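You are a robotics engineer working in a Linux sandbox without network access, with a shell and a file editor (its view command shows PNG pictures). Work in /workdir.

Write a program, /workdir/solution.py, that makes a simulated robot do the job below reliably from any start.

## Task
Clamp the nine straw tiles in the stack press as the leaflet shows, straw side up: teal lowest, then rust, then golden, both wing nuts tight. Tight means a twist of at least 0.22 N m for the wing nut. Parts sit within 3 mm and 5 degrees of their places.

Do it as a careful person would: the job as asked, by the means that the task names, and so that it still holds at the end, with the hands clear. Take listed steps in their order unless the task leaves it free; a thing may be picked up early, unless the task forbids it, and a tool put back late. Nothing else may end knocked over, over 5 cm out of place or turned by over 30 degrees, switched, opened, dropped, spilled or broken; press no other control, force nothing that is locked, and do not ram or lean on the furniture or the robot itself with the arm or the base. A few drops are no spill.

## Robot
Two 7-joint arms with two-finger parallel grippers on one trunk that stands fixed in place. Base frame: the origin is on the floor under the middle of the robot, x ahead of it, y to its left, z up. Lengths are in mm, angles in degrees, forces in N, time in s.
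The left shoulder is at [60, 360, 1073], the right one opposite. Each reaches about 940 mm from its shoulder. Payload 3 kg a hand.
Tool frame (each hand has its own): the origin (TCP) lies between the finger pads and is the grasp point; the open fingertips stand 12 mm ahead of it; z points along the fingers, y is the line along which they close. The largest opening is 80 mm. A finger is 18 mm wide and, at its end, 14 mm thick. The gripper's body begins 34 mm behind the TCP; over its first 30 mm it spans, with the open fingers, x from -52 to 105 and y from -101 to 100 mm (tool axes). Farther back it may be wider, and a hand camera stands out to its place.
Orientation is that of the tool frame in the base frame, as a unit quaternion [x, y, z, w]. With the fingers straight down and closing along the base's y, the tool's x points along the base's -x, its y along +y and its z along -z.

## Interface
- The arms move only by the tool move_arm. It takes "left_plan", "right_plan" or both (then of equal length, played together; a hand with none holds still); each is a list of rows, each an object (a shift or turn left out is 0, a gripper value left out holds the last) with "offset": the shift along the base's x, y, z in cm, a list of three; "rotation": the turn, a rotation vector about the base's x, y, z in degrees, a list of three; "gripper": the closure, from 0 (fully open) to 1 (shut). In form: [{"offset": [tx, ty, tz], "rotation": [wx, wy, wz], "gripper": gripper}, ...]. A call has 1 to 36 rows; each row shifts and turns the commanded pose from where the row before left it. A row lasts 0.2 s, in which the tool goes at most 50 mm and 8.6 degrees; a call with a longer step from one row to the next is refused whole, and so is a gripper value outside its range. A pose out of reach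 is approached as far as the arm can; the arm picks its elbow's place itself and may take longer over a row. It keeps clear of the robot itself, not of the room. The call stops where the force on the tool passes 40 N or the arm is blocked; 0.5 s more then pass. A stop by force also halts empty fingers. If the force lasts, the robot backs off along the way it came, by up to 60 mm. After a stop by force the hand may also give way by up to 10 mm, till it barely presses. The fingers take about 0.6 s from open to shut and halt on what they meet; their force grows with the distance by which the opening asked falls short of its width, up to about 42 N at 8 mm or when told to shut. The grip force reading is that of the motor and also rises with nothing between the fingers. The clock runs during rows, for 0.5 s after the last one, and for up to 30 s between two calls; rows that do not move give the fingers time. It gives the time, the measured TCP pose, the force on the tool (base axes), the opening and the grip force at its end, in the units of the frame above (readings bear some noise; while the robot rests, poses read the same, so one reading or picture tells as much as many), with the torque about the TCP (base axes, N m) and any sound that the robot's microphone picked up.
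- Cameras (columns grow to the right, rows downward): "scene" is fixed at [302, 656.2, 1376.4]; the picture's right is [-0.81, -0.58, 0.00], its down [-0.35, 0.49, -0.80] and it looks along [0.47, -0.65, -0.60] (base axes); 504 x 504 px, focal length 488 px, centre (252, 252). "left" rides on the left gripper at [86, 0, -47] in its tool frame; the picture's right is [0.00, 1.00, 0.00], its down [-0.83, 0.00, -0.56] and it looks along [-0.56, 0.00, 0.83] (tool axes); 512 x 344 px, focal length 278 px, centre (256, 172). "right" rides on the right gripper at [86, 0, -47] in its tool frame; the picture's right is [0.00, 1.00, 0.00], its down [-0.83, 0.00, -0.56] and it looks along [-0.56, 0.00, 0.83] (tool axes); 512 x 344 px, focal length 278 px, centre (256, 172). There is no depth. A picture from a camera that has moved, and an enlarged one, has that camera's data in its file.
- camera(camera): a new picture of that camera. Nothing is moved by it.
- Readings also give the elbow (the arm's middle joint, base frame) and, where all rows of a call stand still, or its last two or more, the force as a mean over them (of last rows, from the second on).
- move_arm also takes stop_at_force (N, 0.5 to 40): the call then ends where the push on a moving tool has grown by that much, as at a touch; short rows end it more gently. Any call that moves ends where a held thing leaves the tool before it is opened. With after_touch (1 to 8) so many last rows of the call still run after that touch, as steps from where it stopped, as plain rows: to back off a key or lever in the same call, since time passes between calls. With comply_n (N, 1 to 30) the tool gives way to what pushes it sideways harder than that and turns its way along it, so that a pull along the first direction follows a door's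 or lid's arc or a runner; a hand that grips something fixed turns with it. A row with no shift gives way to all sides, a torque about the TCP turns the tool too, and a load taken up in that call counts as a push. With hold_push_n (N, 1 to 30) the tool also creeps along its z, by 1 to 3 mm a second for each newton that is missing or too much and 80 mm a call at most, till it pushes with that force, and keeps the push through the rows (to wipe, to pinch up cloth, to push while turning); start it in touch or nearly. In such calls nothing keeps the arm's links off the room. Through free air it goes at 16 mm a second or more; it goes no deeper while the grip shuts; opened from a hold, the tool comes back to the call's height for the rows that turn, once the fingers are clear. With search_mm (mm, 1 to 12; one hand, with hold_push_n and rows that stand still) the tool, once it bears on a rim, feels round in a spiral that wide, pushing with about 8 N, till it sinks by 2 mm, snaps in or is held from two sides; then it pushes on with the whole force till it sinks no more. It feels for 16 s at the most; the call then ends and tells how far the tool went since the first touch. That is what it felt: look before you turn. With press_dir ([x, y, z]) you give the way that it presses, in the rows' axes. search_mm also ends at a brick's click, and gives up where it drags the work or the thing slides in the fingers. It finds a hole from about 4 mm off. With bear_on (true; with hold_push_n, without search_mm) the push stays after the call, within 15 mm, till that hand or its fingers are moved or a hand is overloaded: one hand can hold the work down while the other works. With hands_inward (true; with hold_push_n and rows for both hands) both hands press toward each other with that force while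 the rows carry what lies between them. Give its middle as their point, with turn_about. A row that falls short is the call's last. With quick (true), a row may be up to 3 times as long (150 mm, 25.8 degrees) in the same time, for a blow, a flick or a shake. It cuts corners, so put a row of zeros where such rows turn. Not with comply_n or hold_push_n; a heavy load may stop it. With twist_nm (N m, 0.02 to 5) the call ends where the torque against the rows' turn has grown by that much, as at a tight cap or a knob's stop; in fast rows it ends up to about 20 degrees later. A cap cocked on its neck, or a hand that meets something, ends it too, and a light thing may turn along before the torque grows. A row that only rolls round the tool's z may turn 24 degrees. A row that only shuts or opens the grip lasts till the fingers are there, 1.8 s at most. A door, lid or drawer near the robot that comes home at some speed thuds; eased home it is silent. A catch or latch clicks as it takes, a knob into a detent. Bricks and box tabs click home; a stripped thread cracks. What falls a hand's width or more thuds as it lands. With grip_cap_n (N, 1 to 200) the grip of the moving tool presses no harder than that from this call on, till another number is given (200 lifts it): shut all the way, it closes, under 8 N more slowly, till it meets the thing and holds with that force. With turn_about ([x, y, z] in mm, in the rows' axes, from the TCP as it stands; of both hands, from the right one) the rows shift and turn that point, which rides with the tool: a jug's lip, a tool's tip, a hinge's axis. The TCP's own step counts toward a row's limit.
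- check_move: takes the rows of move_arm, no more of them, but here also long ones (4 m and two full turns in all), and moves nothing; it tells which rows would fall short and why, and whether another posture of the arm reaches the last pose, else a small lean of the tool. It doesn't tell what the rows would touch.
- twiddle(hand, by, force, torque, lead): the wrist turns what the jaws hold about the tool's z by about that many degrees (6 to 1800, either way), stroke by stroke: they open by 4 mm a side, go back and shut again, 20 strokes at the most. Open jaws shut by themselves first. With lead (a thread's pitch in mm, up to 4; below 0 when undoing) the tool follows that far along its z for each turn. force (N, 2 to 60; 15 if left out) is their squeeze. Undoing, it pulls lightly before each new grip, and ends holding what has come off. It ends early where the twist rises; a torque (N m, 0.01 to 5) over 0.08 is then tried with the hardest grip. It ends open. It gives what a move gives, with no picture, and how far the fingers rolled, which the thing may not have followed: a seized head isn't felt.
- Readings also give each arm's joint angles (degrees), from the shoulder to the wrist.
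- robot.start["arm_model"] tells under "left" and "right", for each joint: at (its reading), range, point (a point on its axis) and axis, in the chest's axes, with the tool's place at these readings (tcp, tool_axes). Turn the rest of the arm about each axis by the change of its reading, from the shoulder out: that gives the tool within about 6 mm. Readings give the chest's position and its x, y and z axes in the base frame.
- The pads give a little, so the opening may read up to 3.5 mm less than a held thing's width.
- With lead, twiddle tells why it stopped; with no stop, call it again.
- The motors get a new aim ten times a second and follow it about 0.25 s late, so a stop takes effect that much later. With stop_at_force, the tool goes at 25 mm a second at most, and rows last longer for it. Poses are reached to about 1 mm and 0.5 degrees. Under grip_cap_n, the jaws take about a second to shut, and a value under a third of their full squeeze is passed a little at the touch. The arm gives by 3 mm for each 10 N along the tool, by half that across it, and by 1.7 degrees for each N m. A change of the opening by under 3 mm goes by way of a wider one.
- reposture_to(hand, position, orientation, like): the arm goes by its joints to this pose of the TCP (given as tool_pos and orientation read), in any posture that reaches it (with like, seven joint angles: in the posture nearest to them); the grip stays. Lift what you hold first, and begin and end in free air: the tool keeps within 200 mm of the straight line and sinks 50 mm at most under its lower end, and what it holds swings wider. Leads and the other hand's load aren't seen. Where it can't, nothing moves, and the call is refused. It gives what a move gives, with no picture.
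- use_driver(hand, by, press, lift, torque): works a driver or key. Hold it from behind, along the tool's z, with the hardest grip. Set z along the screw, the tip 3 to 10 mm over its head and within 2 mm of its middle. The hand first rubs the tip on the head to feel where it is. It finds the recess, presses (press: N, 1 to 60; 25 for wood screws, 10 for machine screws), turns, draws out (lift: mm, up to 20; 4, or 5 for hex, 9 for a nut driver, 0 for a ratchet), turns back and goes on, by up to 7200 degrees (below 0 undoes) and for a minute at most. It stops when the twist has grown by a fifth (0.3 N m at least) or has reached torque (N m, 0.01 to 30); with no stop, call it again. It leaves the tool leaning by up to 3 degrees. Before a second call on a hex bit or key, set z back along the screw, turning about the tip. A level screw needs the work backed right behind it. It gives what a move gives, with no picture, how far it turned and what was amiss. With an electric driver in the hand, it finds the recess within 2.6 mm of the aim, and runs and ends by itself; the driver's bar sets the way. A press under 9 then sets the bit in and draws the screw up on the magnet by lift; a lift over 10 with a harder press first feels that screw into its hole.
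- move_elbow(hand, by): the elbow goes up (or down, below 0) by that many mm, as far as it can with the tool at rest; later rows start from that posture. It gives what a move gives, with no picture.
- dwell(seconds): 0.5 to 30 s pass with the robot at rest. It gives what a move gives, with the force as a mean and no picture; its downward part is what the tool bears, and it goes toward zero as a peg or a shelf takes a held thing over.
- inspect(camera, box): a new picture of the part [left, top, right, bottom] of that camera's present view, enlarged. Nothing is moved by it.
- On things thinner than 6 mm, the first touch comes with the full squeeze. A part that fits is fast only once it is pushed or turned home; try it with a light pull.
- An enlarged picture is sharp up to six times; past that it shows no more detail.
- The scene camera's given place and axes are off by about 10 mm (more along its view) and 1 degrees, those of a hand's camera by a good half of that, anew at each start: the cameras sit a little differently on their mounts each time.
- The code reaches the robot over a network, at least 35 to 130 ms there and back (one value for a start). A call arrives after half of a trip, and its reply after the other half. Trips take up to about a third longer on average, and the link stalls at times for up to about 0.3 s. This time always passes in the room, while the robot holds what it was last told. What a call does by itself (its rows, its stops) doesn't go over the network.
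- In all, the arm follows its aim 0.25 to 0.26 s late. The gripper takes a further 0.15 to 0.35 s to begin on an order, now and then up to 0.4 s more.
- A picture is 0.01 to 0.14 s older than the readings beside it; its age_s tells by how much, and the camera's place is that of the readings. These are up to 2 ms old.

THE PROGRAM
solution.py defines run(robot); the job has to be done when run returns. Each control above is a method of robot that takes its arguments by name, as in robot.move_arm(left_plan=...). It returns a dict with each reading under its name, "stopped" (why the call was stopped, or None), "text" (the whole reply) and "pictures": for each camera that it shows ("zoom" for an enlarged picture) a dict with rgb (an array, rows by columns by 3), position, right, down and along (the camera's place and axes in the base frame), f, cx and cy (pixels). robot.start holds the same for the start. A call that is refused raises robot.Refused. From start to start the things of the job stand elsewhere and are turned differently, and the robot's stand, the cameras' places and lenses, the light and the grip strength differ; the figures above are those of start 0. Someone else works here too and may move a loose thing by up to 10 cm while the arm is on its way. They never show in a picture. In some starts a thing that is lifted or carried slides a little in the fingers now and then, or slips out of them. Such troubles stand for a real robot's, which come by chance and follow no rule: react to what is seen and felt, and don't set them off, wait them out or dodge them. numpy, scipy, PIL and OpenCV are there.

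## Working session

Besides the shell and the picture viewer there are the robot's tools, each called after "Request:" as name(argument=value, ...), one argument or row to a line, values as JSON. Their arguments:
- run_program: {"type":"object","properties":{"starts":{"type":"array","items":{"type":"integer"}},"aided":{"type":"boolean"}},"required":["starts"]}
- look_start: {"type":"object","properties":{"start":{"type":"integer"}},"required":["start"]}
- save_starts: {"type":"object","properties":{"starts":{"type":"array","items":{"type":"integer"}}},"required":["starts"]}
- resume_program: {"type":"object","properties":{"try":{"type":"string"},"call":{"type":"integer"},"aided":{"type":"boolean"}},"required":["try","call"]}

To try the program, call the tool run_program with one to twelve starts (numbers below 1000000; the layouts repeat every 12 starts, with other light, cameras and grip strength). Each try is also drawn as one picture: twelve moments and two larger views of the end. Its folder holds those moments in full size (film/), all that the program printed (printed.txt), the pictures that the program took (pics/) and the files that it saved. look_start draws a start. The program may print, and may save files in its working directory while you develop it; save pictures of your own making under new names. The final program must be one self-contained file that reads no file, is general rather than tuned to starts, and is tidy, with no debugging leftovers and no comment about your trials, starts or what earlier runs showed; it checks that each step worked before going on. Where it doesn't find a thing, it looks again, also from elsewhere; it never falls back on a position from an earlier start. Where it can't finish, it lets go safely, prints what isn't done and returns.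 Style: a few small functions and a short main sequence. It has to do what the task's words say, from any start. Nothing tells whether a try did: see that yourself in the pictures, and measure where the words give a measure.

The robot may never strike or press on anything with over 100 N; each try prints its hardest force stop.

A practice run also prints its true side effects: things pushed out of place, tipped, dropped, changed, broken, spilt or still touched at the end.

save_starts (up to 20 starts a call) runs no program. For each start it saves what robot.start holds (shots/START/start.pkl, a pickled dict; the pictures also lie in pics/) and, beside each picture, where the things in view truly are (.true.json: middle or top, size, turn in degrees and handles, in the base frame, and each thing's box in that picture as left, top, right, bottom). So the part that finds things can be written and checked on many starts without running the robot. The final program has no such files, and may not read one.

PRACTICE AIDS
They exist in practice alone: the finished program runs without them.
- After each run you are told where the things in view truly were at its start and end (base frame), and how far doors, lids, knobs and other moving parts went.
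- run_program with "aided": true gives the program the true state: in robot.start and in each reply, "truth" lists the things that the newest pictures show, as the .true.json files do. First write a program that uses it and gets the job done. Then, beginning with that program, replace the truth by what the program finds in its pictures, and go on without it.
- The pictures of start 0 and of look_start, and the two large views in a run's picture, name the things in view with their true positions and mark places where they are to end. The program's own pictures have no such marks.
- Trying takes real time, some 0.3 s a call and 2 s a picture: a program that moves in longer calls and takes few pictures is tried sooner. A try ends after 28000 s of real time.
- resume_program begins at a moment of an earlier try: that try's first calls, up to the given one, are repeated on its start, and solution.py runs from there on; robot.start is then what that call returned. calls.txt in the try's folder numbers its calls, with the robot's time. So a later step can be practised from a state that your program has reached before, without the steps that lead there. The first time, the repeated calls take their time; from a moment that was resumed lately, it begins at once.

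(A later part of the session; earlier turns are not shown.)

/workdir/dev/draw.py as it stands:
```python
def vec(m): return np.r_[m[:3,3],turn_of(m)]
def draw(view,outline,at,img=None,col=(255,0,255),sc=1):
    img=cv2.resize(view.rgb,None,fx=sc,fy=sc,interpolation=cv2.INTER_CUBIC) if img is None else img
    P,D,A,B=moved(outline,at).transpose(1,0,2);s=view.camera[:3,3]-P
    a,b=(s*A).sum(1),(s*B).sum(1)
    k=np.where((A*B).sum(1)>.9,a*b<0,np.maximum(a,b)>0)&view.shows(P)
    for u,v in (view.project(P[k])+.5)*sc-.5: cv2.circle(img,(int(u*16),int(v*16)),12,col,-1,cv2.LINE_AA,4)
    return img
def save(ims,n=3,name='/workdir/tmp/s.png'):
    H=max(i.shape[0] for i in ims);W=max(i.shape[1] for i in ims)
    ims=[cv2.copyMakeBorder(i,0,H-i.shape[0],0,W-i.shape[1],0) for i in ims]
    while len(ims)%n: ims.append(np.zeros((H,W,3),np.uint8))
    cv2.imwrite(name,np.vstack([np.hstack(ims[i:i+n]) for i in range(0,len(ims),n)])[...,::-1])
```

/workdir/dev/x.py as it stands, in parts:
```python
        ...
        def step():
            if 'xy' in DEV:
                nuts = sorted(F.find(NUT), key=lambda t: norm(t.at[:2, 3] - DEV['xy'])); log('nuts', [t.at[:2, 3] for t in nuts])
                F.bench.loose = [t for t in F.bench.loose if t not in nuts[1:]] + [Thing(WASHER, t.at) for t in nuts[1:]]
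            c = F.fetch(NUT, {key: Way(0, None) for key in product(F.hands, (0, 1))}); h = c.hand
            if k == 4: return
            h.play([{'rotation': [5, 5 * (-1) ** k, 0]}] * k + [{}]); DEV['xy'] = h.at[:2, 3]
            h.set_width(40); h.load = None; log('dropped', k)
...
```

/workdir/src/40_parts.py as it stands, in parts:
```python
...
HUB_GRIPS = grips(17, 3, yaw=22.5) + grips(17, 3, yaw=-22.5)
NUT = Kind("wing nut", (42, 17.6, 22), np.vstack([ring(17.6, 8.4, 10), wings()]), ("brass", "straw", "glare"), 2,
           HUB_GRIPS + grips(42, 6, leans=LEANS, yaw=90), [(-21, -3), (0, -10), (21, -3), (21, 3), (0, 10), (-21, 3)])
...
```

```bash
cd /workdir/runs && awk '$1>278 && $1<440' 019_start11/dev.txt | sed -E "s/ q \[[^]]*\] el \[[^]]*\]//; s/\{'hold.*\} //" | grep -vE "travel|go\.|set_width" | cut -c1-190 | head -60
```

```text
 278.1 r release.rise 6  [780.1 -57.7 823.   98.7  -4.9  -0. ] w 56.7 F [-0.   0.2 -0. ] M [0.02, -0.05, 0.0] 
 278.1   fit 16 measure_stack. change [-0.05, 0.01, 0.16, 0.0, -0.0, -0.02] share 0.82 at [769.    4.5 740.2   0.    0.   98.3]
 278.1   fit 17 check_placed. change [-0.66, -0.47, -0.04, -0.01, -0.4, -0.32] share 0.98 at [778.3 -55.5 762.2   0.3  -0.3  98. ]
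 278.1 STEP 32 0
 289.6 l preview.go 21  [760.7  65.5 877.5 -81.6  -0.1   0.1] w 80.2 F [ 0.5 -0.4  0.2] M [0.02, 0.0, -0.03] 
 289.6   fit 18 measure_stack. change [0.34, -0.52, 0.12, 0.0, 0.0, -0.04] share 0.91 at [769.5   4.9 740.3  -0.    0.   98.3]
 295.9 l approach.go 17  [733.  386.6 797.9 -83.4  -0.2  -0.2] w 66.1 F [ 0.1  0.1 -0.3] M [0.02, 0.0, -0.03] 
 295.9   fit 19 approach. change [0.42, 0.2, 0.68, -0.01, -0.0, 0.03] share 0.94 at [740.2 327.3 740.2  -0.    0.  -83.3]
 295.9 carry caul left 10 [732.9 387.3 753.5 -83.3  -0.    0. ] [760.3  63.8 786.2 -81.7  -0.   -0. ]
 297.5 l take.settle 4  [733.2 387.6 770.4 -83.4   0.1   0.3] w 66.1 F [ 0.2  0.1 -0. ] M [-0.01, -0.02, -0.02] 
 299.2 l take.move 6 {'stop_at_force': 5} [733.1 386.  754.1 -83.4  -0.2  -0.2] w 66.1 F [-0.1  0.1 -0.1] M [0.02, 0.02, 0.01] 
 300.4 l take.settle 3  [733.2 387.2 754.6 -83.4  -0.2  -0.2] w 66.1 F [ 0.1  0.1 -0.2] M [0.06, 0.0, 0.01] 
 303.7 l take.rise 6  [733.5 386.8 799.  -83.4  -0.2  -0.1] w 55.9 F [ 0.3  0.1 -1.1] M [0.1, 0.01, 0.02] 
 305.9 l aim.go 19  [736.2 365.3 889.3 -82.9   0.2  -0.1] w 0.1 F [ 1.3 -0.9 -0.2] M [0.12, 0.05, -0.01] stopped in row 8 (left hand): the held thing left the tool; the commanded pose is now
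 305.9 TROUBLE the left hand did not get where it should (stopped in row 8 (left hand): the held thing left the tool; the commanded pose is now the measured one)
 309.5 l recover.rise 6  [736.8 367.2 933.8 -82.5   0.2  -0.2] w 40.1 F [0.2 0.1 0.1] M [0.0, -0.03, 0.04] 
 315.3 l survey.go 17  [ 589.7  279.1 1081.4   -0.3    0.2    0.2] w 79.9 F [-0.3 -0.   0.2] M [-0.02, 0.01, -0.02] 
 315.3 STEP 32 0
 324.7 l preview.go 17  [763.3  65.9 875.7 -81.7  -0.3   0.1] w 79.9 F [ 0.  -0.  -0.1] M [0.02, 0.0, -0.01] 
 325.9 l preview.go 3  [759.9  63.6 877.4 -81.7  -0.3   0.1] w 79.9 F [-0.3  0.2  0.3] M [0.01, 0.0, -0.07] 
 325.9   fit 20 measure_stack. change [0.15, 0.26, 0.13, 0.0, 0.0, -0.02] share 0.91 at [769.2   5.  740.5  -0.    0.   98.3]
 332.1 l approach.go 17  [731.8 386.2 799.  -83.3   0.1  -0.4] w 66.1 F [0.1 0.3 0.3] M [-0.03, 0.01, 0.02] 
 333.3 l approach.go 3  [736.2 386.8 798.3 -83.3   0.1  -0.4] w 66.1 F [0.1 0.2 0. ] M [0.01, 0.01, 0.03] 
 333.3   fit 21 approach. change [0.58, 0.24, 0.56, -0.01, -0.0, 0.02] share 0.94 at [742.3 326.7 740.   -0.    0.  -83.3]
 333.3 carry caul left 10 [735.1 386.8 753.5 -83.3   0.    0. ] [760.8  64.2 786.3 -81.7  -0.   -0. ]
 334.8 l take.settle 4  [735.5 386.1 770.1 -83.4   0.3   0. ] w 66.1 F [ 0.2 -0.2 -0.3] M [0.0, 0.0, 0.05] 
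 336.6 l take.move 6 {'stop_at_force': 5} [735.4 386.6 754.4 -83.4  -0.3   0.2] w 66.1 F [-0.2  0.1  0. ] M [0.04, 0.0, -0.03] 
 340.1 l take.rise 6  [735.8 386.2 798.7 -83.2  -0.3   0.2] w 55.8 F [-0.3  0.1 -1. ] M [0.07, -0.01, -0.02] 
 345.9 l aim.go 19  [759.5  64.6 889.4 -82.1   0.2   0. ] w 55.8 F [ 0.1 -0.4 -0.9] M [0.09, 0.05, -0.01] 
 347.0 l aim.go 3  [761.6  64.7 877.2 -82.1   0.2   0. ] w 55.8 F [-0.   0.1 -1.3] M [0.09, 0.05, 0.0] 
 347.0   fit 22 check_load. change [-0.2, 0.41, 1.1, 0.0, -0.4, -0.13] share 0.98 at [770.2   5.2 864.1  -0.4  -0.5 -82.3]
 348.4 l aim.settle 3  [759.8  64.4 867.7 -81.6  -0.6   0.2] w 55.8 F [ 0.  -0.3 -1.1] M [0.08, -0.02, 0.0] 
 356.2 l wriggle_down. 35 {'stop_at_force': 15} [760.5  64.1 857.9 -81.4  -0.6  -0. ] w 55.8 F [-0.   0.  -0.9] M [0.1, 0.05, -0.11] 
 357.4 l wriggle_down. 3  [760.5  64.1 858.  -81.4  -0.8  -0.1] w 55.8 F [-0.1  0.3 -1.3] M [0.11, 0.04, -0.07] 
 360.9 l lower.move 27 {'stop_at_force': 8} [761.   64.3 821.4 -81.6   0.   -0.2] w 55.8 F [ 0.2 -0.5 -1.1] M [0.01, 0.02, 0.01] stopped in row 15 (left hand): the force on the tool changed 
 368.5 l wriggle_down. 35 {'stop_at_force': 15} [760.4  64.3 812.  -81.5  -0.6  -0. ] w 55.8 F [-0.6  0.1 -1.1] M [0.06, 0.05, -0.06] 
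 369.7 l wriggle_down. 3  [759.7  64.2 812.6 -81.4  -0.8  -0.2] w 55.8 F [ 0.4 -2.7 -1.4] M [0.14, 0.01, 0.05] 
 371.2 l lower.move 12 {'stop_at_force': 8} [760.8  64.2 807.6 -81.7  -0.2  -0.4] w 55.8 F [ 1.5 -1.5 -3.1] M [0.07, -0.02, 0.01] stopped in row 5 (left hand): the force on the tool changed 
 378.8 l wriggle_down. 35 {'stop_at_force': 15} [760.2  64.  799.7 -81.8  -0.4   0.1] w 55.8 F [-0.1 -0.6 -1.3] M [0.04, 0.04, -0.01] 
 379.9 l wriggle_down. 3  [760.1  64.  799.6 -81.8  -0.4   0.1] w 55.8 F [ 0.4 -0.6 -1. ] M [0.06, 0.0, -0.03] 
 381.3 l lower.move 8 {'stop_at_force': 8} [760.4  64.2 797.6 -81.8  -0.1  -0.1] w 55.8 F [ 2.4 -3.2 -3.8] M [-0.02, -0.03, -0.06] stopped in row 4 (left hand): the force on the tool changed
 388.9 l wriggle_down. 35 {'stop_at_force': 15} [759.6  64.2 788.7 -81.5  -0.4   0.1] w 55.8 F [ 1.1 -2.9 -1. ] M [0.06, 0.02, 0.02] 
 390.0 l wriggle_down. 3  [759.6  64.2 788.8 -81.5  -0.5  -0. ] w 55.8 F [ 1.5 -3.  -1.1] M [0.04, 0.01, 0.08] 
 391.4 l lower.move 4 {'stop_at_force': 8} [759.8  64.3 787.7 -81.6  -0.5  -0. ] w 55.8 F [-0.2 -1.8  4.2] M [0.12, 0.04, 0.01] 
 391.4 short caul 1.5 True
 395.6 l release.rise 6  [759.6  65.5 828.6 -81.6  -0.7   0.1] w 65.7 F [0.2 0.2 0.4] M [0.0, -0.01, 0.01] 
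 395.6   fit 23 measure_stack. change [-1.03, -0.02, -0.14, 0.0, 0.0, 0.01] share 0.93 at [769.4   3.9 740.3  -0.    0.   98.3]
 395.6   fit 24 check_placed. change [0.52, -0.0, 0.49, -0.76, -0.32, 0.09] share 0.91 at [769.3   4.5 772.8  -0.3  -0.9  98.4]
 395.6 STEP 44 0
 414.0 r approach.go 16  [ 662.1 -414.2  804.9   14.8  -24.9   -0.2] w 57.7 F [0.1 0.1 0. ] M [-0.03, 0.0, -0.01] 
 415.1 r approach.go 3  [ 664.8 -416.6  802.8   14.8  -24.9   -0.2] w 57.7 F [ 0.2  0.2 -0. ] M [0.05, 0.02, -0.02] 
 415.1   fit 25 approach. change [0.21, 0.21, -0.12, 0.0, -0.0, -0.17] share 0.95 at [ 644.7 -420.4  740.     0.    -0.    14.7]
 415.1 carry rust tile right 17 [ 664.  -415.5  758.3   14.8  -25.     0. ] [749.5   1.1 802.5 188.3 -25.   -0. ]
 416.7 r take.settle 4  [ 665.4 -415.6  772.4   14.5  -24.9    0.3] w 57.7 F [ 0.2 -0.4 -0.4] M [-0.01, 0.01, 0.02] 
 417.9 r take.settle 3  [ 663.2 -414.8  772.3   14.7  -25.     0.3] w 57.7 F [-0.1  0.1 -0.2] M [0.02, -0.01, 0.02] 
 419.1 r take.settle 3  [ 664.4 -415.3  771.5   14.7  -25.     0.3] w 57.7 F [-0.1 -0.2  0.2] M [0.01, 0.02, 0.01] 
 420.6 r take.move 5 {'stop_at_force': 5} [ 664.6 -415.5  758.    14.8  -25.1   -0.2] w 57.7 F [-0.1 -0.  -0.1] M [-0.03, 0.0, 0.0] 
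 424.0 r take.rise 6  [ 664.  -415.8  803.3   14.8  -25.1   -0.2] w 47.0 F [-0.1 -0.1 -0.1] M [-0.01, 0.02, 0.0] 
 428.4 SOUND -0.0005], [0.0001, 0.0005, 1.0]] heard: thud stopped in row 12 (right hand): the held thing left the
 428.4 r aim.go 32  [ 683.5 -321.9  888.1   53.6  -24.9   -0.4] w 0.0 F [ 0.9  1.4 -0.1] M [-0.03, -0.03, 0.03] stopped in row 12 (right hand): the held thing left the tool; the commanded po
```

View /workdir/runs/019_start11/film.png

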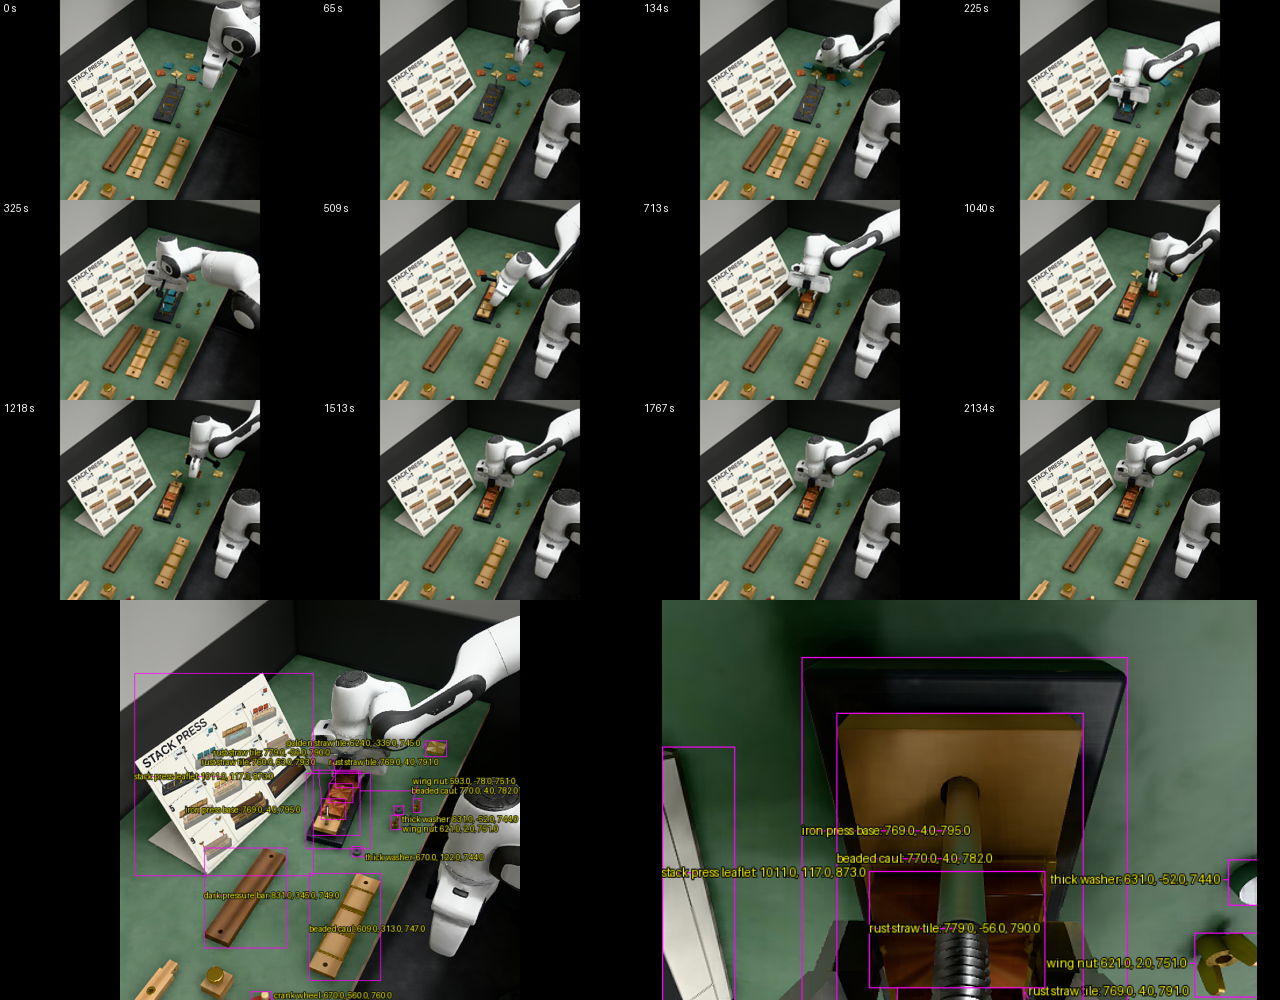

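```bash
cd /workdir && cat > tmp/w1.py <<'E'
import re,sys,glob,numpy as np
rows=[]
for d in sys.argv[1:]:
    L=open(d+'/dev.txt').read().split('\n'); step=None; buf=[]; k=0
    for l in L:
        if 'STEP' in l: step=l.split()[2:]
        if 'seat.bear' in l: k=0
        if 'walled_in.bear' in l:
            p=np.array(re.search(r'\} \[([^]]*)\]',l).group(1).split(),float); f=np.array(re.search(r'F \[([^]]*)\]',l).group(1).split(),float)
            buf.append((p,f))
        if ' walled ' in l:
            (p0,f0),(p1,f1)=buf[:2]; buf=[]
            df=(f0-f1)[:2]; way=df/np.linalg.norm(df); 
            rows.append((d[-2:],int(step[0]),int(step[1]),k,(p1-p0)[:2]@way,np.linalg.norm(df),p1[2]-p0[2])); k+=1
for lvl in (22,44,66):
  for k in (0,1):
    R=[r for r in rows if r[1]==lvl and r[3]==k]
    print(lvl,k,len(R),'travel',np.histogram([r[4] for r in R],np.arange(0,7.1,.5))[0],'force',np.histogram([r[5] for r in R],np.arange(0,17))[0])
E
python3 tmp/w1.py runs/019_start{0,3,4,8,11}
```

```text
22 0 29 travel [ 0  1  7 18  2  1  0  0  0  0  0  0  0  0] force [0 0 0 0 0 0 1 4 6 3 4 1 3 1 0 3]
22 1 18 travel [ 3  0  0 12  1  1  0  0  1  0  0  0  0  0] force [0 0 0 0 0 0 0 0 3 5 0 0 0 1 1 3]
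44 0 247 travel [  1   0   4   5  21  39 143  26   8   0   0   0   0   0] force [ 0  0  0  0  7 46 87 52 24  9  7  4  4  2  3  0]
44 1 29 travel [1 4 3 4 4 4 5 3 1 0 0 0 0 0] force [0 0 0 0 0 1 4 6 4 8 2 1 0 1 2 0]
66 0 158 travel [ 0  2  4  4 14 36 91  7  0  0  0  0  0  0] force [ 0  0  0  0  3 40 50 25 23  7  4  4  1  0  1  0]
66 1 15 travel [0 0 2 1 2 4 4 2 0 0 0 0 0 0] force [0 0 0 0 0 2 0 3 0 5 1 3 0 0 0 0]
```

```bash
cd /workdir/runs && for s in 120 121 125; do echo == $s; awk '$1>100' 019_start$s/dev.txt | grep -E "match|TROUBLE|dropped|stand up|carry|relay|take.set_w|drag |nuts|stopped" | sed -E "s/ q \[[^]]*\] el \[[^]]*\]//; s/ F \[.*M \[[^]]*\]//; s/  +/ /g; s/wing nut/nut/" | cut -c1-125 | head -48; done
```

```text
== 120
 121.4 match 3 nut [ 627. 2.1 739.9 0. -0. -102.7] 0.88
 121.4 carry nut left 4 [627.4 3.1 754.9 -82.2 -0. -0. ] 
 127.7 l take.set_width 4 [626.3 1.3 755.7 -81.5 0.2 0.1] w 16.0 
 131.9 dropped 0
 142.4 nuts [array([626.6, 3.4]), array([697.2, -54.3])]
 154.7 match 5 nut [ 626.9 2.6 739.9 0. -0. -106.3] 0.89
 154.7 carry nut left 4 [626.6 3.4 754.9 -81.8 0. -0. ] 
 160.9 l take.set_width 4 [626.6 2. 755.9 -81.8 0. -0.3] w 16.2 
 165.4 dropped 1
 175.9 nuts [array([697.5, -54.4])]
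 187.5 match 7 nut [697.6 -54.8 740. 0. -0. -88.3] 0.90
 187.5 carry nut left 10 [697.4 -54.4 755. -63.8 -0. -0. ] 
 193.7 l take.set_width 4 [697.2 -54.8 755.2 -64.3 0.1 0.1] w 16.0 
 198.4 dropped 2
 223.3 nuts [array([661.6, -45. ]), array([660.4, 18.1])]
 233.8 match 9 toppled nut [655.8 -44.2 740. 0. -0. 70.2] 0.95
 233.8 stand up
 246.5 match 10 toppled nut [656.9 -45. 740. 0. -0. 72.2] 0.81
 246.5 relay toppled nut left 133 [655.8 -44.2 752.5 -19.8 0. -0. ] [660. 390. 752.5 -2.3 0. -0. ]
 258.2 l take.set_width 4 [656.4 -45.1 753.8 -17.6 0.7 0. ] w 41.0 stopped in row 1 (left hand): the force on the tool passed
 275.9 match 11 toppled nut [683. 391. 740. 0. 0. -18.3] 0.05
 275.9 TROUBLE the toppled nut is not where it was
 285.3 nuts [array([659.1, -45.9]), array([674.9, 16.7])]
 300.3 match 12 toppled nut [654.1 -46.7 739.9 0. -0. 74. ] 0.93
 300.3 stand up
 300.3 drag toppled nut [654.1 -46.7]
 386.9 TROUBLE no toppled nut was found
 398.8 nuts [array([639.3, -21.6]), array([662., 20.])]
 410.8 match 13 toppled nut [633.9 -21.8 740. 0. -0. 73. ] 0.94
 410.8 stand up
 417.7 match 14 toppled nut [634.2 -22.1 740. 0. -0. 71. ] 0.94
 417.7 carry toppled nut right 22 [625.7 -19.3 755.3 163. -46. 0. ] 
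 424.6 r take.set_width 4 [626.2 -19.5 755.1 160.9 -45.7 0.1] w 40.4 
 452.1 match 15 nut [593.1 -2.8 740. -0. -0. -94.2] 0.90
 452.1 carry nut left 4 [600.6 -1.5 755. -69.7 -0. -0. ] 
 458.3 l take.set_width 4 [592.7 -2.2 755.3 -70.2 0.1 -0.2] w 15.9 
 463.2 dropped 3
 491.4 nuts [array([623.5, 4.8])]
 509.8 match 17 toppled nut [627.2 4.8 740. 0. 0. -86.3] 0.91
 509.8 stand up
 509.8 drag toppled nut [627.2 4.8]
 601.1 TROUBLE no toppled nut was found
 612.5 nuts [array([603.6, 13.2]), array([661.4, 20.6])]
 628.8 match 18 toppled nut [608.3 15.1 739.9 0. -0. -86.9] 0.91
 628.8 stand up
 637.0 match 19 toppled nut [607.8 15.6 739.9 0. 0. -88.9] 0.93
 637.0 relay toppled nut left 127 [ 608.3 15.1 752.4 -176.9 -0. 0. ] [660. 390. 752.5 -2.3 0. -0. ]
 641.3 l take.move 7 {'stop_at_force': 5} [ 608.9 16.1 753.9 -178.7 -0.1 0.2] w 51.1 stopped in row 7 (left hand): the force 
== 121
 121.7 match 3 nut [628.7 -15. 739.9 -0. -0. 102.1] 0.89
 121.7 carry nut right 4 [628.6 -14.1 754.9 77.6 0. 0. ] 
 129.4 r take.set_width 4 [628. -15. 755. 78.3 0.2 -0. ] w 16.0 
 133.9 dropped 0
 143.6 nuts [array([627.2, -15.2]), array([ 653.7, -150.4])]
 155.8 match 5 nut [627.7 -14.5 740. -0. -0. 99.2] 0.88
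 155.8 carry nut right 4 [627.2 -15.2 755. 78.7 0. 0. ] 
 162.5 r take.set_width 4 [627. -15.1 756. 78.6 -0.1 0.2] w 15.9 
 167.3 dropped 1
 177.1 nuts [array([652.9, 3.6]), array([ 653.6, -150.2])]
 194.1 match 7 toppled nut [659.6 5.3 739.9 0. -0. -30.1] 0.88
 194.1 stand up
 200.4 match 8 toppled nut [659.3 5.3 739.9 0. -0. -32.1] 0.92
 200.4 relay toppled nut left 120 [ 659.6 5.3 752.4 -120.1 -0. -0. ] [660. 60. 752.5 7.1 0. -0. ]
 206.2 l take.set_width 4 [ 659.5 6.2 753.4 -122.1 0.1 0.1] w 40.5 
 233.9 match 9 toppled nut [660.5 60. 740. 0. 0. 98.7] 0.88
 233.9 carry toppled nut right 11 [653.6 59.1 755.4 6.7 31. -0. ] 
 241.3 r take.set_width 4 [654. 59.1 755.3 8.7 31.1 0. ] w 40.6 
 243.3 r take.rise 6 [653.5 59.5 800.3 8.7 31.2 -0.1] w 0.0 stopped in row 6 (right hand): the held thing left the tool; the 
 243.3 TROUBLE the toppled nut has slipped out
 258.3 nuts [array([660.8, 64.3]), array([ 653.9, -150.2])]
 276.4 match 10 toppled nut [654.9 64.4 740. -0. -0. 82.3] 0.92
 276.4 stand up
 288.9 match 11 toppled nut [653.5 65.7 740. -0. -0. 76.3] 0.56
 288.9 TROUBLE the toppled nut is not where it was
 298.7 nuts [array([654.7, 65.9]), array([ 654.1, -150.4])]
 314.5 match 12 toppled nut [655.6 65.2 740. -0. 0. 84.2] 0.89
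 314.5 stand up
 327.1 match 13 toppled nut [653. 65.6 740. -0. 0. 78.2] 0.60
 327.1 carry toppled nut left 11 [649.4 65.8 755.4 -5.8 31. 0. ] 
 334.3 l take.set_width 4 [647.2 66.6 756.3 -11.8 31. 0.1] w 39.3 
 365.2 match 14 nut [631.1 -60.1 740. 0. 0. 115.1] 0.91
 378.8 match 16 nut [630.6 -60.6 740.7 0. 0. -67.4] 0.90
 378.8 carry nut left 6 [630.5 -60.2 755.7 -42.9 -0. -0. ] 
 386.3 l take.set_width 4 [631. -60.9 756. -42.6 0.2 0.3] w 15.9 
 391.2 dropped 2
 420.6 nuts [array([605.9, -71.7]), array([ 653.9, -150.1])]
 432.6 match 18 toppled nut [598.5 -64.8 740. -0. -0. 80.4] 0.87
 432.6 stand up
 445.8 match 19 toppled nut [596.8 -65. 740. -0. -0. 86.4] 0.71
 445.8 carry toppled nut left 11 [592.4 -63.8 755.4 -9.6 31. 0. ] 
 450.1 l take.move 7 {'stop_at_force': 5} [590.9 -65. 756.1 -3.6 30.9 -0.2] w 50.8 stopped in row 7 (left hand): the force on
 451.9 l take.set_width 4 [590.8 -65.2 756.1 -3.5 30.9 -0.1] w 39.2 
 453.9 l take.rise 6 [590.5 -64.8 800.8 -3.6 30.9 -0. ] w 0.3 stopped in row 6 (left hand): the held thing left the tool; the
 453.9 TROUBLE the toppled nut has slipped out
 482.4 nuts [array([597.8, -60.6]), array([ 654.1, -150.2])]
 493.7 match 20 nut [598.1 -60.1 739.9 -0. -0. 95.2] 0.87
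 493.7 carry nut right 4 [597.8 -60.6 754.9 70.7 0. 0. ] 
== 125
 120.3 match 3 nut [618.1 -10.4 740. 0. 0. 55.7] 0.80
 120.3 carry nut right 4 [618.1 -10.8 755. 80.2 -0. -0. ] 
 126.8 r take.set_width 4 [618.2 -10.7 756.1 80. 0.2 -0. ] w 16.2 
 131.2 dropped 0
 140.8 nuts [array([618.1, -11.5]), array([677.1, -14.2])]
 153.3 match 5 nut [617.9 -10.6 740. -0. -0. 59.6] 0.78
 153.3 carry nut right 4 [618.1 -11.5 755. 80.1 -0. 0. ] 
 160.8 r take.set_width 4 [617.6 -11.3 755.2 80. -0.1 0.1] w 16.2 
 165.2 dropped 1
 174.7 nuts [array([650.4, -3.1]), array([677.5, -14.2])]
 193.3 match 7 toppled nut [653.3 2.4 740. -0. -0. -53.7] 0.77
 193.3 stand up
 193.3 drag toppled nut [653.3 2.4]
 285.8 TROUBLE no toppled nut was found
 297.2 nuts [array([625. , 17.5]), array([677.5, -14. ])]
 312.4 match 8 toppled nut [630.2 19.8 740. 0. -0. -51.4] 0.83
 312.4 stand up
 319.8 match 9 toppled nut [628.7 20.4 740. 0. -0. -49.4] 0.92
 319.8 relay toppled nut left 123 [ 630.2 19.8 752.5 -141.4 -0. 0. ] [690. 60. 752.5 -8. 0. -0. ]
 323.8 l take.move 7 {'stop_at_force': 5} [ 629.7 20. 753.5 -139.1 0.1 -0.2] w 50.9 stopped in row 7 (left hand): the force o
 325.4 l take.set_width 4 [ 629.7 20.1 753.6 -139.1 0. -0.1] w 39.8 
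 344.9 match 10 toppled nut [686.3 59.4 740. 0. 0. 108. ] 0.60
 355.5 match 11 toppled nut [691.3 59.7 740. 0. 0. 82. ] 0.90
 366.3 match 12 toppled nut [ 690.4 60.3 740. -0. -0. -116. ] 0.59
 366.3 TROUBLE the toppled nut is not where it was
 376.0 nuts [array([677.8, -15.1]), array([696.3, 58.6])]
 387.9 match 13 nut [677.7 -14.5 739.9 0. -0. -97.7] 0.92
 387.9 carry nut left 4 [677.8 -15.1 754.9 -73.2 -0. -0. ] 
 394.2 l take.set_width 4 [677.4 -14.5 754.5 -75. 0.3 -0.1] w 16.0 
 399.0 dropped 2
 429.8 nuts [array([653.3, -2.3]), array([696.8, 58.4])]
 441.9 match 15 toppled nut [647.7 0.9 740. -0. -0. 59.6] 0.91
 441.9 stand up
 454.2 match 16 toppled nut [646.9 2.8 740. -0. -0. 53.6] 0.59
 454.2 TROUBLE the toppled nut is not where it was
 463.7 nuts [array([653.6, -2. ]), array([696.8, 58.8])]
 482.1 match 17 toppled nut [647.4 0.6 739.9 0. -0. 60.2] 0.90
 482.1 stand up
 494.7 match 18 toppled nut [646.4 2.9 739.9 0. -0. 54.2] 0.57
 494.7 TROUBLE the toppled nut is not where it was
 504.6 nuts [array([653.6, -1.9]), array([696.3, 58.3])]
 521.2 match 19 toppled nut [647.9 1.1 739.9 0. 0. 59.4] 0.91
 521.2 stand up
 533.5 match 20 toppled nut [649. -3.6 739.9 0. -0. 169.4] 0.51
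 533.5 TROUBLE the toppled nut is not where it was
 543.0 nuts [array([647. , -5.8]), array([697.4, 58.6])]
 553.7 match 21 toppled nut [648.9 1.4 740. -0. -0. 61.7] 0.87
 553.7 stand up
```

```bash
cd /workdir/runs && grep -hE "left the tool|slipped" 0{11,12,13,14,15,16,17,18}_*/dev.txt | grep -v "TROUBLE the .* hand did" | sed -E "s/ q \[[^]]*\] el \[[^]]*\]//; s/ F \[.*M \[[^]]*\]//; s/  +/ /g" | cut -c1-120 | head -30; grep -lE "left the tool|slipped" 0{11,16,17,19}_*/dev.txt | tr '\n' ' '; grep -cE " carry | relay " 0{11,16,17,19}_*/dev.txt | sed 's/.dev.txt//; s/start//' | tr '\n' ' '
```

```text
2032.4 r take.rise 6 [ 779.6 -208.5 800.2 65.5 0.3 0. ] w 0.2 stopped in row 6 (right hand): the held thing left the too
2037.4 TROUBLE the wing nut has slipped
2755.0 r take.rise 6 [ 690.6 -150.2 799.1 75.7 -0. -0.2] w 0.0 stopped in row 6 (right hand): the held thing left the to
2759.6 TROUBLE the wing nut has slipped
 151.1 l take.rise 6 [ 673.2 -166. 800.1 -183.3 -10.5 -0. ] w 0.0 stopped in row 6 (left hand): the held thing left the 
 157.4 TROUBLE the teal tile has slipped
 483.1 r take.rise 6 [ 736.8 -177.4 802. 93.6 24.8 -0. ] w 0.0 stopped in row 6 (right hand): the held thing left the to
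 488.8 TROUBLE the rust tile has slipped
 254.0 TROUBLE the teal tile has slipped
 336.5 TROUBLE the teal tile has slipped
 415.6 TROUBLE the teal tile has slipped
 497.3 TROUBLE the teal tile has slipped
 579.5 TROUBLE the teal tile has slipped
 659.5 TROUBLE the teal tile has slipped
 743.2 TROUBLE the teal tile has slipped
016_start0/dev.txt 016_start11/dev.txt 017_start10/dev.txt 017_start8/dev.txt 019_start0/dev.txt 019_start11/dev.txt 019_start121/dev.txt 019_start8/dev.txt 011_0:13 011_1:12 011_10:1 011_11:10 011_2:8 011_3:3 011_4:7 011_5:10 011_6:16 011_7:6 011_8:14 011_9:11 016_0:29 016_11:30 016_3:26 016_4:20 017_0:17 017_10:14 017_4:17 017_8:8 019_0:13 019_11:17 019_120:8 019_121:10 019_125:4 019_3:29 019_4:29 019_8:3 
```

```bash
cd /workdir/runs/019_start8 && ls pics | grep png | tail -32 | head -12 | tr '\n' ' '; awk '$1>280 && $1<360' dev.txt | sed -E "s/ q \[[^]]*\] el \[[^]]*\]//; s/ F \[.*M \[[^]]*\]//; s/  +/ /g" | grep -vE "set_w" | cut -c1-120 | head -14; cat /workdir/tmp/sheet.py; cat /workdir/tmp/common.py
```

```text
186_right.png 190_right.png 195_right.png 200_right.png 203_right.png 208_left.png 213_right.png 216_right.png 222_right.png 225_right.png 229_right.png 234_left.png  281.0 r take.move 5 {'stop_at_force': 5} [ 899.3 -399. 756.3 135.4 -25.1 -0.2] w 57.8 
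 282.2 r take.settle 3 [ 901. -398.2 758.3 135.4 -25.1 -0.2] w 57.8 
 285.8 r take.rise 6 [ 902. -398.3 802.3 135.4 -25.1 -0.2] w 46.9 
 289.4 SOUND -0.001], [-0.0002, 0.001, 1.0]] heard: thud stopped in row 14 (right hand): the held thing left the
 289.4 r aim.go 19 [ 812.4 -205.2 900.3 98.8 -24.8 2.2] w 0.0 stopped in row 14 (right hand): the held thing left the to
 289.4 TROUBLE the right hand did not get where it should (stopped in row 14 (right hand): the held thing left the tool;
 292.9 r recover.rise 6 [ 812.6 -209.1 945.4 98.6 -24.9 2.2] w 40.1 
 299.3 r survey.go 20 [ 591.9 -209.4 1079.9 0.3 0.2 0. ] w 79.9 
 299.3 STEP 22 -60
 309.8 r survey.go 8 [ 588.9 -279. 1078.7 -0.2 -0.2 0.1] w 79.9 
 318.1 r survey.go 14 [ 590.5 -19.7 1079.9 0.2 -0.1 -0.5] w 79.9 
 319.3 r survey.go 3 [ 589.7 -19.9 1080.8 0.2 0.2 0. ] w 79.9 
 329.4 r park.travel 19 [ 401.1 -360.7 959.9 -0.3 0.1 0.1] w 79.9 
 332.6 l survey.go 13 [ 590.4 279.6 1078.5 -0.1 0.1 -0.2] w 80.4 
import sys,glob,numpy as np,cv2
# sheet.py out ncol scale files...
out,n,sc=sys.argv[1],int(sys.argv[2]),float(sys.argv[3]); fs=sys.argv[4:]
ims=[]
for f in fs:
    im=cv2.imread(f); im=cv2.resize(im,None,fx=sc,fy=sc,interpolation=cv2.INTER_AREA)
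    cv2.putText(im,f.split('/')[-1][:-4],(3,12),0,.4,(0,255,255),1); ims.append(im)
H=max(i.shape[0] for i in ims);W=max(i.shape[1] for i in ims)
ims=[cv2.copyMakeBorder(i,0,H-i.shape[0],0,W-i.shape[1],0) for i in ims]
while len(ims)%n: ims.append(np.zeros((H,W,3),np.uint8))
cv2.imwrite(out,np.vstack([np.hstack(ims[i:i+n]) for i in range(0,len(ims),n)]))
import glob,pickle,json,sys,time
for f in sorted(glob.glob('/workdir/src/[0-9]*.py')): exec(compile(open(f).read(),f,'exec'))
np.set_printoptions(precision=2,suppress=True,linewidth=170)
def toolof(r,h):
    m=np.eye(4);m[:3,:3]=Rotation.from_quat(r[h+'_orientation']).as_matrix();m[:3,3]=r[h+'_tool_pos'];return m
def mkview(p,tool,width,err):
    v=View(p,[(tool,box+[[-2],[2]]) for box in fingers(width+2)]);v.camera=v.stated@err;return v
def load6(i,h,err=np.eye(4),pre='v'):
    return [mkview(p,toolof(r,h),r[h+'_width'],err) for t,hh,r,p in pickle.load(open(f'/workdir/runs/006_start{i}/log.pkl','rb')) if p is not None and hh==h and t.startswith(pre)]
def truth(i):
    T={}
    for c in ('scene','left','right'):
        for t in json.load(open(f'/workdir/shots/{i}/pics/000_{c}.true.json'))['things']: T[(t['name'],tuple(t['centre']))]=t
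    for t in pickle.load(open(f'/workdir/runs/006_start{i}/truth.pkl','rb')): T[(t['name'],tuple(t['centre']))]=t
    return list(T.values())
exec(open('/workdir/dev/draw.py').read())
class FakeRobot:
    def __init__(s,i): s.start=pickle.load(open(f'/workdir/shots/{i}/start.pkl','rb'))
def loadfit(f):
    o,g,vs,sp,re,at,sh,who=pickle.load(open(f,'rb'));views=[]
    for rgb,ff,c,cam,bl in vs:
        v=View.__new__(View);v.rgb,v.f,v.centre,v.camera,v.blockers=rgb,ff,c,cam,bl;v.shades=np.log(rgb.astype(np.float32)+40);views.append(v)
    return o,g,views,sp,re,at,sh,who
def load_bench(f):
    K={k.name:k for k in (BASE,)+LOOSE};T=lambda ts:[Thing(K[n],a) for n,a in ts];b=Bench()
    s,l,b.clutter,b.leaflet,hs=pickle.load(open(f,'rb'));b.stack,b.loose=T(s),T(l);return b
```

```bash
cd /workdir && cat src/20_view.py src/30_edges.py
```

```text
# ---------------------------------------------------------------- pictures

class View:
    """A hand camera's picture, with the camera's pose and the boxes (frame, corners) that block its sight."""

    def __init__(self, picture, blockers):
        self.rgb, self.f = picture["rgb"], picture["f"]
        self.shades = np.log(self.rgb.astype(np.float32) + 40)
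        self.centre = np.array([picture["cx"], picture["cy"]]) - 0.5
        self.stated = np.eye(4)
        axes = np.column_stack([picture["right"], picture["down"], picture["along"]])
        self.stated[:3, :3] = Rotation.from_matrix(axes).as_matrix()
        self.stated[:3, 3] = picture["position"]
        self.camera, self.blockers = self.stated, blockers

    def project(self, points):
        q = apply(inv(self.camera), points)
        return q[..., :2] / np.maximum(q[..., 2:], 1.0) * self.f + self.centre

    def shows(self, points, margin=3):
        """Which points lie in the picture and are not behind a blocker."""
        uv = self.project(points)
        seen = ((uv > margin) & (uv < np.array(self.rgb.shape[1::-1]) - 1 - margin)).all(-1)
        for frame, box in self.blockers:
            seen[seen] = ~hidden(self.camera[:3, 3], points[seen], frame, box)
        return seen

    def past(self, things):
        """The same view, with these things in the way too."""
        view = copy(self)
        view.blockers = self.blockers + [(thing.at, box) for thing in things for box in thing.kind.boxes]
        return view

    def from_above(self, grid):
        """The picture's colours at a grid of places, and where these can be seen."""
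        uv = self.project(grid).astype(np.float32)
        return cv2.remap(self.rgb, uv[..., 0], uv[..., 1], cv2.INTER_CUBIC), self.shows(grid)


def find_mount_error(views, table_z):
    """The camera's offset on its mount: the one with which rays to the same features meet."""
    step = 0.6
    grid = level_grid((560, 1000), (-300, 300), table_z + 15, step)
    sift, found = cv2.SIFT_create(contrastThreshold=0.015), []
    for view in views:
        colours, seen = view.from_above(grid)
        seen = cv2.erode(seen.astype(np.uint8), np.ones((15, 15), np.uint8))
        keys, codes = sift.detectAndCompute(cv2.cvtColor(colours, cv2.COLOR_RGB2GRAY), seen)
        found.append((grid[0, 0] + [[(k.pt[0] - 0.25) * step, (k.pt[1] - 0.25) * step, 0] for k in keys], codes))
    pairs = []
    for i in range(len(views)):
        for j in range(i):
            for best, second in cv2.BFMatcher().knnMatch(found[i][1], found[j][1], k=2):
                a, b = found[i][0][best.queryIdx], found[j][0][best.trainIdx]
                if best.distance < 0.75 * second.distance and norm(a - b) < 40:
                    pairs.append([(i, *apply(inv(views[i].camera), a)), (j, *apply(inv(views[j].camera), b))])
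    pairs = np.array(pairs)
    stated = np.array([view.stated for view in views])[pairs[..., 0].astype(int)]

    def misses(error):
        cameras = stated @ pose(*error)
        rays = np.einsum("nkij,nkj->nki", cameras[..., :3, :3], pairs[..., 1:])
        across = np.cross(rays[:, 0], rays[:, 1])
        return ((cameras[:, 0, :3, 3] - cameras[:, 1, :3, 3]) * across).sum(1) / norm(across, axis=1)

    error = np.zeros(6)
    for scale in (2.0, 0.5, 0.2):
        error = least_squares(misses, error, loss="cauchy", f_scale=scale).x
    return pose(*error), int((abs(misses(error)) < 0.3).sum())


# ---------------------------------------------------------------- fitting outlines
# An outline is an array of edge samples: point, direction and the normals of the two faces that meet there.

def prism(corners, low, high, spacing=3.0, rims=(0, 1), uprights=True):
    """Edges of an upright prism over counter-clockwise corners; rims: 0 is the lower one, 1 the upper."""
    corners, rows = np.array(corners, float), []
    sides = np.roll(corners, -1, 0) - corners
    normals = sides[:, ::-1] * [1, -1] / norm(sides, axis=1, keepdims=True)
    for k, (start, side, normal) in enumerate(zip(corners, sides, normals)):
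        count = max(1, round(norm(side) / spacing))
        for place in start + np.outer((np.arange(count) + 0.5) / count, side):
            rows += [[(*place, (low, high)[rim]), (*side / norm(side), 0), (*normal, 0), (0, 0, 2 * rim - 1)]
                     for rim in rims]
        if uprights:
            rows += [[(*start, z), (0, 0, 1), (*normal, 0), (*normals[k - 1], 0)]
                     for z in np.arange(low + 2, high - 1, spacing)]
    return np.array(rows)


def rectangle(length, width, x=0.0):
    return np.array([(-1, -1), (1, -1), (1, 1), (-1, 1)]) * [length / 2, width / 2] + [x, 0]


def circle(diameter, x=0.0, count=24):
    angles = np.arange(count) * 2 * np.pi / count
    return np.column_stack([np.cos(angles), np.sin(angles)]) * diameter / 2 / np.cos(np.pi / count) + [x, 0]


def rim(corners, z, spacing=3.0):
    return prism(corners, z, z, spacing, rims=(1,), uprights=False)


def rounded_block(length, width, height, radius):
    """The level edges of a block, rounded off in facets of 20 degrees."""
    rings = []
    for angle in np.radians(range(-70, 71, 20)):
        inset = 2 * radius * (1 - np.cos(angle))
        ring = rim(rectangle(length - inset, width - inset),
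                   (height - radius if angle > 0 else radius) + radius * np.sin(angle))
        ring[:, 3], ring[:, 2] = (ring[:, 2] * np.cos(a) + [0, 0, np.sin(a)] for a in angle + np.radians([-10, 10]))
        rings.append(ring)
    return np.vstack(rings)


def moved(outline, m):
    outline = outline @ m[:3, :3].T
    outline[:, 0] += m[:3, 3]
    return outline


def edge_profiles(view, outline, at, reach):
    """Edge strength across the visible samples (out to reach, mm), and how a change of pose shifts each."""
    points, directions, face_a, face_b = moved(outline, at).transpose(1, 0, 2)
    sight = view.camera[:3, 3] - points
    facing = np.sort([(sight * face_a).sum(1), (sight * face_b).sum(1)], 0) / norm(sight, axis=1)
    rounded = (face_a * face_b).sum(1) > 0.9
    keep = np.where(rounded, facing.prod(0) < 0, facing[1] > 0.03) & view.shows(points)
    points, across = points[keep], np.cross(sight[keep], directions[keep])
    across /= norm(across, axis=1, keepdims=True)
    local = across @ at[:3, :3]
    shifts = np.hstack([local, np.radians(np.cross(outline[keep, 0], local))])
    if not keep.any():
        return np.zeros((0, STEPS.size)), shifts
    line = points[:, None] + across[:, None] * (reach * STEPS)[:, None]
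    colours = 0
    for along in (-0.7, 0, 0.7):
        uv = view.project(line + along * directions[keep][:, None]).astype(np.float32)
        colours += cv2.remap(view.shades, uv[..., 0], uv[..., 1], cv2.INTER_LINEAR, borderMode=cv2.BORDER_REPLICATE)
    pixel = np.median(norm(sight[keep], axis=1)) / view.f
    blur = max(0.6, 0.6 * pixel / (reach * (STEPS[1] - STEPS[0])))
    strength = norm(gaussian_filter1d(colours / 3, blur, axis=1, order=1, mode="nearest"), axis=2) * blur
    return strength / (strength.max(1, keepdims=True) + 0.02), shifts


STEPS = np.linspace(-1, 1, 41)


def fit(outline, guess, views, spread, reach):
    """Move the outline from its guess onto the pictures' edges.

    spread: how far off the guess may be, per axis of the part (mm, degrees); reach: the same for an edge (mm).
    Gives the pose and the share of samples that lie on an edge."""
    spread, change, share = np.array(spread, float), np.zeros(6), 0.0
    pixel = min(norm(view.camera[:3, 3] - guess[:3, 3]) / view.f for view in views)
    finest = max(1.2, 3 * pixel)
    trials = np.random.default_rng(0).uniform(-1, 1, (2500, 6)) * spread
    for stage, span in enumerate([reach, max(finest, reach / 2), max(finest, reach / 4), finest, finest]):
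        found = [edge_profiles(view, outline, guess @ pose(*change), span) for view in views]
        strength, shifts = (np.vstack(part) for part in zip(*found))
        if len(shifts) < 10:
            return guess, 0.0
        step, rows = np.zeros(6), np.arange(len(shifts))
        if stage < 2:
            tried = trials / 3 ** stage
            wide = np.pad(gaussian_filter1d(strength, 1.5, axis=1), ((0, 0), (1, 1)))
            cells = np.clip(np.rint(tried @ shifts.T / span * 20) + 21, 0, 42).astype(int)
            step = tried[wide[rows, cells].sum(1).argmax()]
        window = np.exp(-0.5 * ((STEPS - (shifts @ step)[:, None] / span) / (0.25 if stage < 2 else 0.5)) ** 2)
        peak = (strength * window)[:, 1:-1].argmax(1) + 1
        before, top, after = (strength[rows, peak + k] for k in (-1, 0, 1))
        nudge = np.clip((after - before) / np.maximum(2 * (2 * top - before - after), 1e-6), -1.5, 1.5)
        offsets = (STEPS[peak] + nudge / 20) * span
        for _ in range(6):
            misses = (offsets - shifts @ step) / (span / 6)
            weights = top ** 2 / (1 + misses ** 2) / (span / 3) ** 2
            prior = 1 / spread ** 2
            step = np.linalg.solve(shifts.T * weights @ shifts + np.diag(prior),
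                                   shifts.T * weights @ offsets - prior * change)
        change = change + step
        share = np.mean((abs(misses) < 2) & (top > 0.4))
    return guess @ pose(*change), share
```

```bash
cd /workdir && python3 -c "
import cv2,numpy as np
a=cv2.imread('runs/019_start8/pics/186_right.png');b=cv2.imread('runs/019_start8/pics/190_right.png')
import glob
fs=sorted(glob.glob('runs/019_start8/pics/1[4-9]*_right.png'));print([f[-13:-10] for f in fs])
cv2.imwrite('tmp/s.png',np.hstack([a,b]))"
```

```text
['141', '145', '149', '160', '163', '169', '172', '177', '186', '190', '195']
```

View /workdir/tmp/s.png

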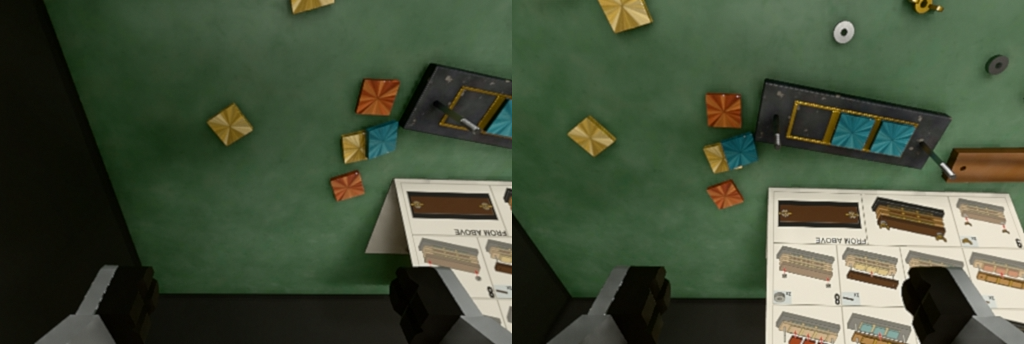

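```bash
cd /workdir/runs && awk '$1>641 && $1<682' 019_start120/dev.txt | sed -E "s/ M \[[^]]*\]//; s/  +/ /g" | cut -c1-210 | head -16; grep -B2 "^ *258.2" 019_start120/dev.txt | sed -E "s/  +/ /g"| cut -c1-230; echo; awk '$1>575' 019_start121/dev.txt | sed -E "s/ M \[[^]]*\]//; s/  +/ /g" | cut -c1-170 | head -4; grep -E "el \[ *[0-9-]+ +-5(1[0-9])" 019_start0/dev.txt | sed -E "s/ M \[[^]]*\]//; s/  +/ /g" | cut -c1-190 | head -5; grep -E "slipped|left the tool" 019_start0/dev.txt | cut -c1-100
```

```text
 641.3 l take.move 7 {'stop_at_force': 5} [ 608.9 16.1 753.9 -178.7 -0.1 0.2] w 51.1 F [-0.9 1.2 2.8] q [ 15 47 17 101 -22 35 -132] el [ 325 261 1225] stopped in row 7 (left hand): the force on the tool changed
 643.1 l take.set_width 4 [ 608.8 16. 753.9 -178.7 -0.1 0.1] w 40.5 F [ 0. -0.1 0. ] q [ 15 47 17 101 -22 35 -132] el [ 325 261 1225] 
 644.8 l take.rise 6 [ 608.3 16.1 797.8 -178.7 -0.1 0.1] w 40.7 F [ 0.1 0.2 -0.3] q [ 14 41 19 103 -20 38 -133] el [ 314 269 1258] 
 651.8 l set_down.go 31 [658. 390.6 790.5 -2.3 -0. -0.1] w 40.7 F [ 0.1 0.2 -0.7] q [ 13 35 -16 115 18 31 -17] el [ 309 325 1282] 
 652.9 l set_down.go 3 [659.4 390. 766.4 -2.3 0.1 -0.1] w 40.7 F [ 0.2 -0.1 -0.8] q [ 13 39 -15 113 20 29 -18] el [ 319 318 1268] 
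 655.5 l set_down.bear_down 10 {'hold_push_n': 2, 'press_dir': [0, 0, -1]} [659.9 390.2 757.8 -2.3 0.1 -0.1] w 40.7 F [ 0.1 -0.1 -0.3] q [ 13 40 -15 113 20 28 -18] el [ 323 320 1260] 
 657.2 l release.set_width 4 [659.8 390.2 757.8 -2.3 0.1 -0.1] w 50.7 F [ 0.2 -0.1 0. ] q [ 13 40 -15 113 20 28 -18] el [ 323 320 1260] 
 659.0 l release.rise 6 [658.7 389.8 802.5 -2.3 0.1 -0.1] w 50.7 F [-0.1 0.1 0.2] q [ 15 34 -17 115 18 32 -17] el [ 304 323 1283] 
 660.4 l approach.set_width 4 [658.7 389.8 802.5 -2.3 0.1 -0.1] w 50.7 F [-0.2 0.1 -0.1] q [ 15 34 -17 115 18 32 -17] el [ 304 323 1283] 
 663.2 l approach.go 10 [654.9 390.8 800.8 -1.9 30.9 0.3] w 50.7 F [-0. -0.5 0.7] q [-20 36 22 130 30 -18 -39] el [ 304 417 1281] 
 663.2 match 20 toppled wing nut [662.8 389. 740. 0. 0. 85.7] 0.76
 663.2 carry toppled wing nut left 11 [654.7 390.4 755.4 -2.3 31. 0. ] 
 665.5 l take.settle 3 [656.6 389.1 777.8 -4.5 31.2 -0.1] w 50.7 F [ 0.5 -0.2 -0.2] q [-22 41 24 128 26 -20 -40] el [ 315 430 1262] 
 667.3 l take.move 7 {'stop_at_force': 5} [657.5 389.8 756.7 -4.3 30.9 0.4] w 50.7 F [ 0. -0.9 2.8] q [-22 44 24 127 25 -21 -40] el [ 324 437 1244] stopped in row 7 (left hand): the force on the tool changed by
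 669.1 l take.set_width 4 [657.5 389.8 756.6 -4.3 30.9 0.4] w 39.8 F [0.2 0.3 0. ] q [-22 44 24 127 25 -21 -40] el [ 324 437 1244] 
 670.8 l take.rise 6 [657.5 389.6 801.7 -4.3 30.9 0.4] w 39.8 F [-0.2 0.1 -0. ] q [-21 36 23 130 27 -17 -39] el [ 302 421 1283] 
 256.1 l take.settle 3 [657.5 -44.7 753.8 -17.9 0.3 -0.1] w 51.2 F [ 1.2 3.5 13. ] M [0.06, 0.09, -0.09] q [ 26 56 9 80 -12 43 22] el [ 333 210 1177] 
 257.2 l take.settle 3 [657.5 -44.7 753.9 -17.9 0.6 0. ] w 51.2 F [ 4.2 2.8 13.9] M [0.09, 0.06, -0.04] q [ 26 56 9 80 -12 43 22] el [ 334 210 1178] 
 258.2 l take.set_width 4 [656.4 -45.1 753.8 -17.6 0.7 0. ] w 41.0 F [ 2.9 2.7 15.5] M [0.05, 0.02, -0.01] q [ 26 56 9 80 -12 43 23] el [ 328 210 1179] stopped in row 1 (left hand): the force on the tool passed its limit at 40 N (

 577.0 r take.settle 3 [625.2 -90.5 777.8 5.2 31.1 -0.2] w 50.9 F [ 0.1 0.1 -0.6] q [ 20 39 0 111 -97 7 110] el [ 308 -268 1266] 
 578.2 r take.settle 3 [624.9 -89.5 777.7 5.1 31.1 -0.1] w 50.9 F [-0.3 -0.2 -0.2] q [ 20 39 0 111 -97 7 110] el [ 310 -268 1265] 
 580.3 r take.move 7 {'stop_at_force': 5} [624.7 -89.1 755. 5.1 31.1 -0.1] w 50.9 F [ 0.1 -0. 0.1] q [ 20 42 0 108 -102 7 115] el [ 317 -264 1249] 
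 582.1 r take.set_width 4 [624.8 -89.1 754.9 5.1 31. -0.1] w 40.5 F [-0.1 -0. 0.1] q [ 20 42 0 108 -102 7 115] el [ 317 -264 1249] 
 593.8 r park.travel 24 [ 400.5 -362. 961. 0.6 0.1 0.1] w 66.8 F [-0.2 -0.4 -0. ] q [ 45 -38 -50 161 -37 52 27] el [ -3 -518 1350] 
 595.0 r park.travel 3 [ 400.3 -359.9 959. 0.1 0.1 0.1] w 66.8 F [0. 0.4 0.3] q [ 45 -38 -50 161 -37 51 27] el [ -3 -514 1352] 
1721.3 TROUBLE the rust tile has slipped
```

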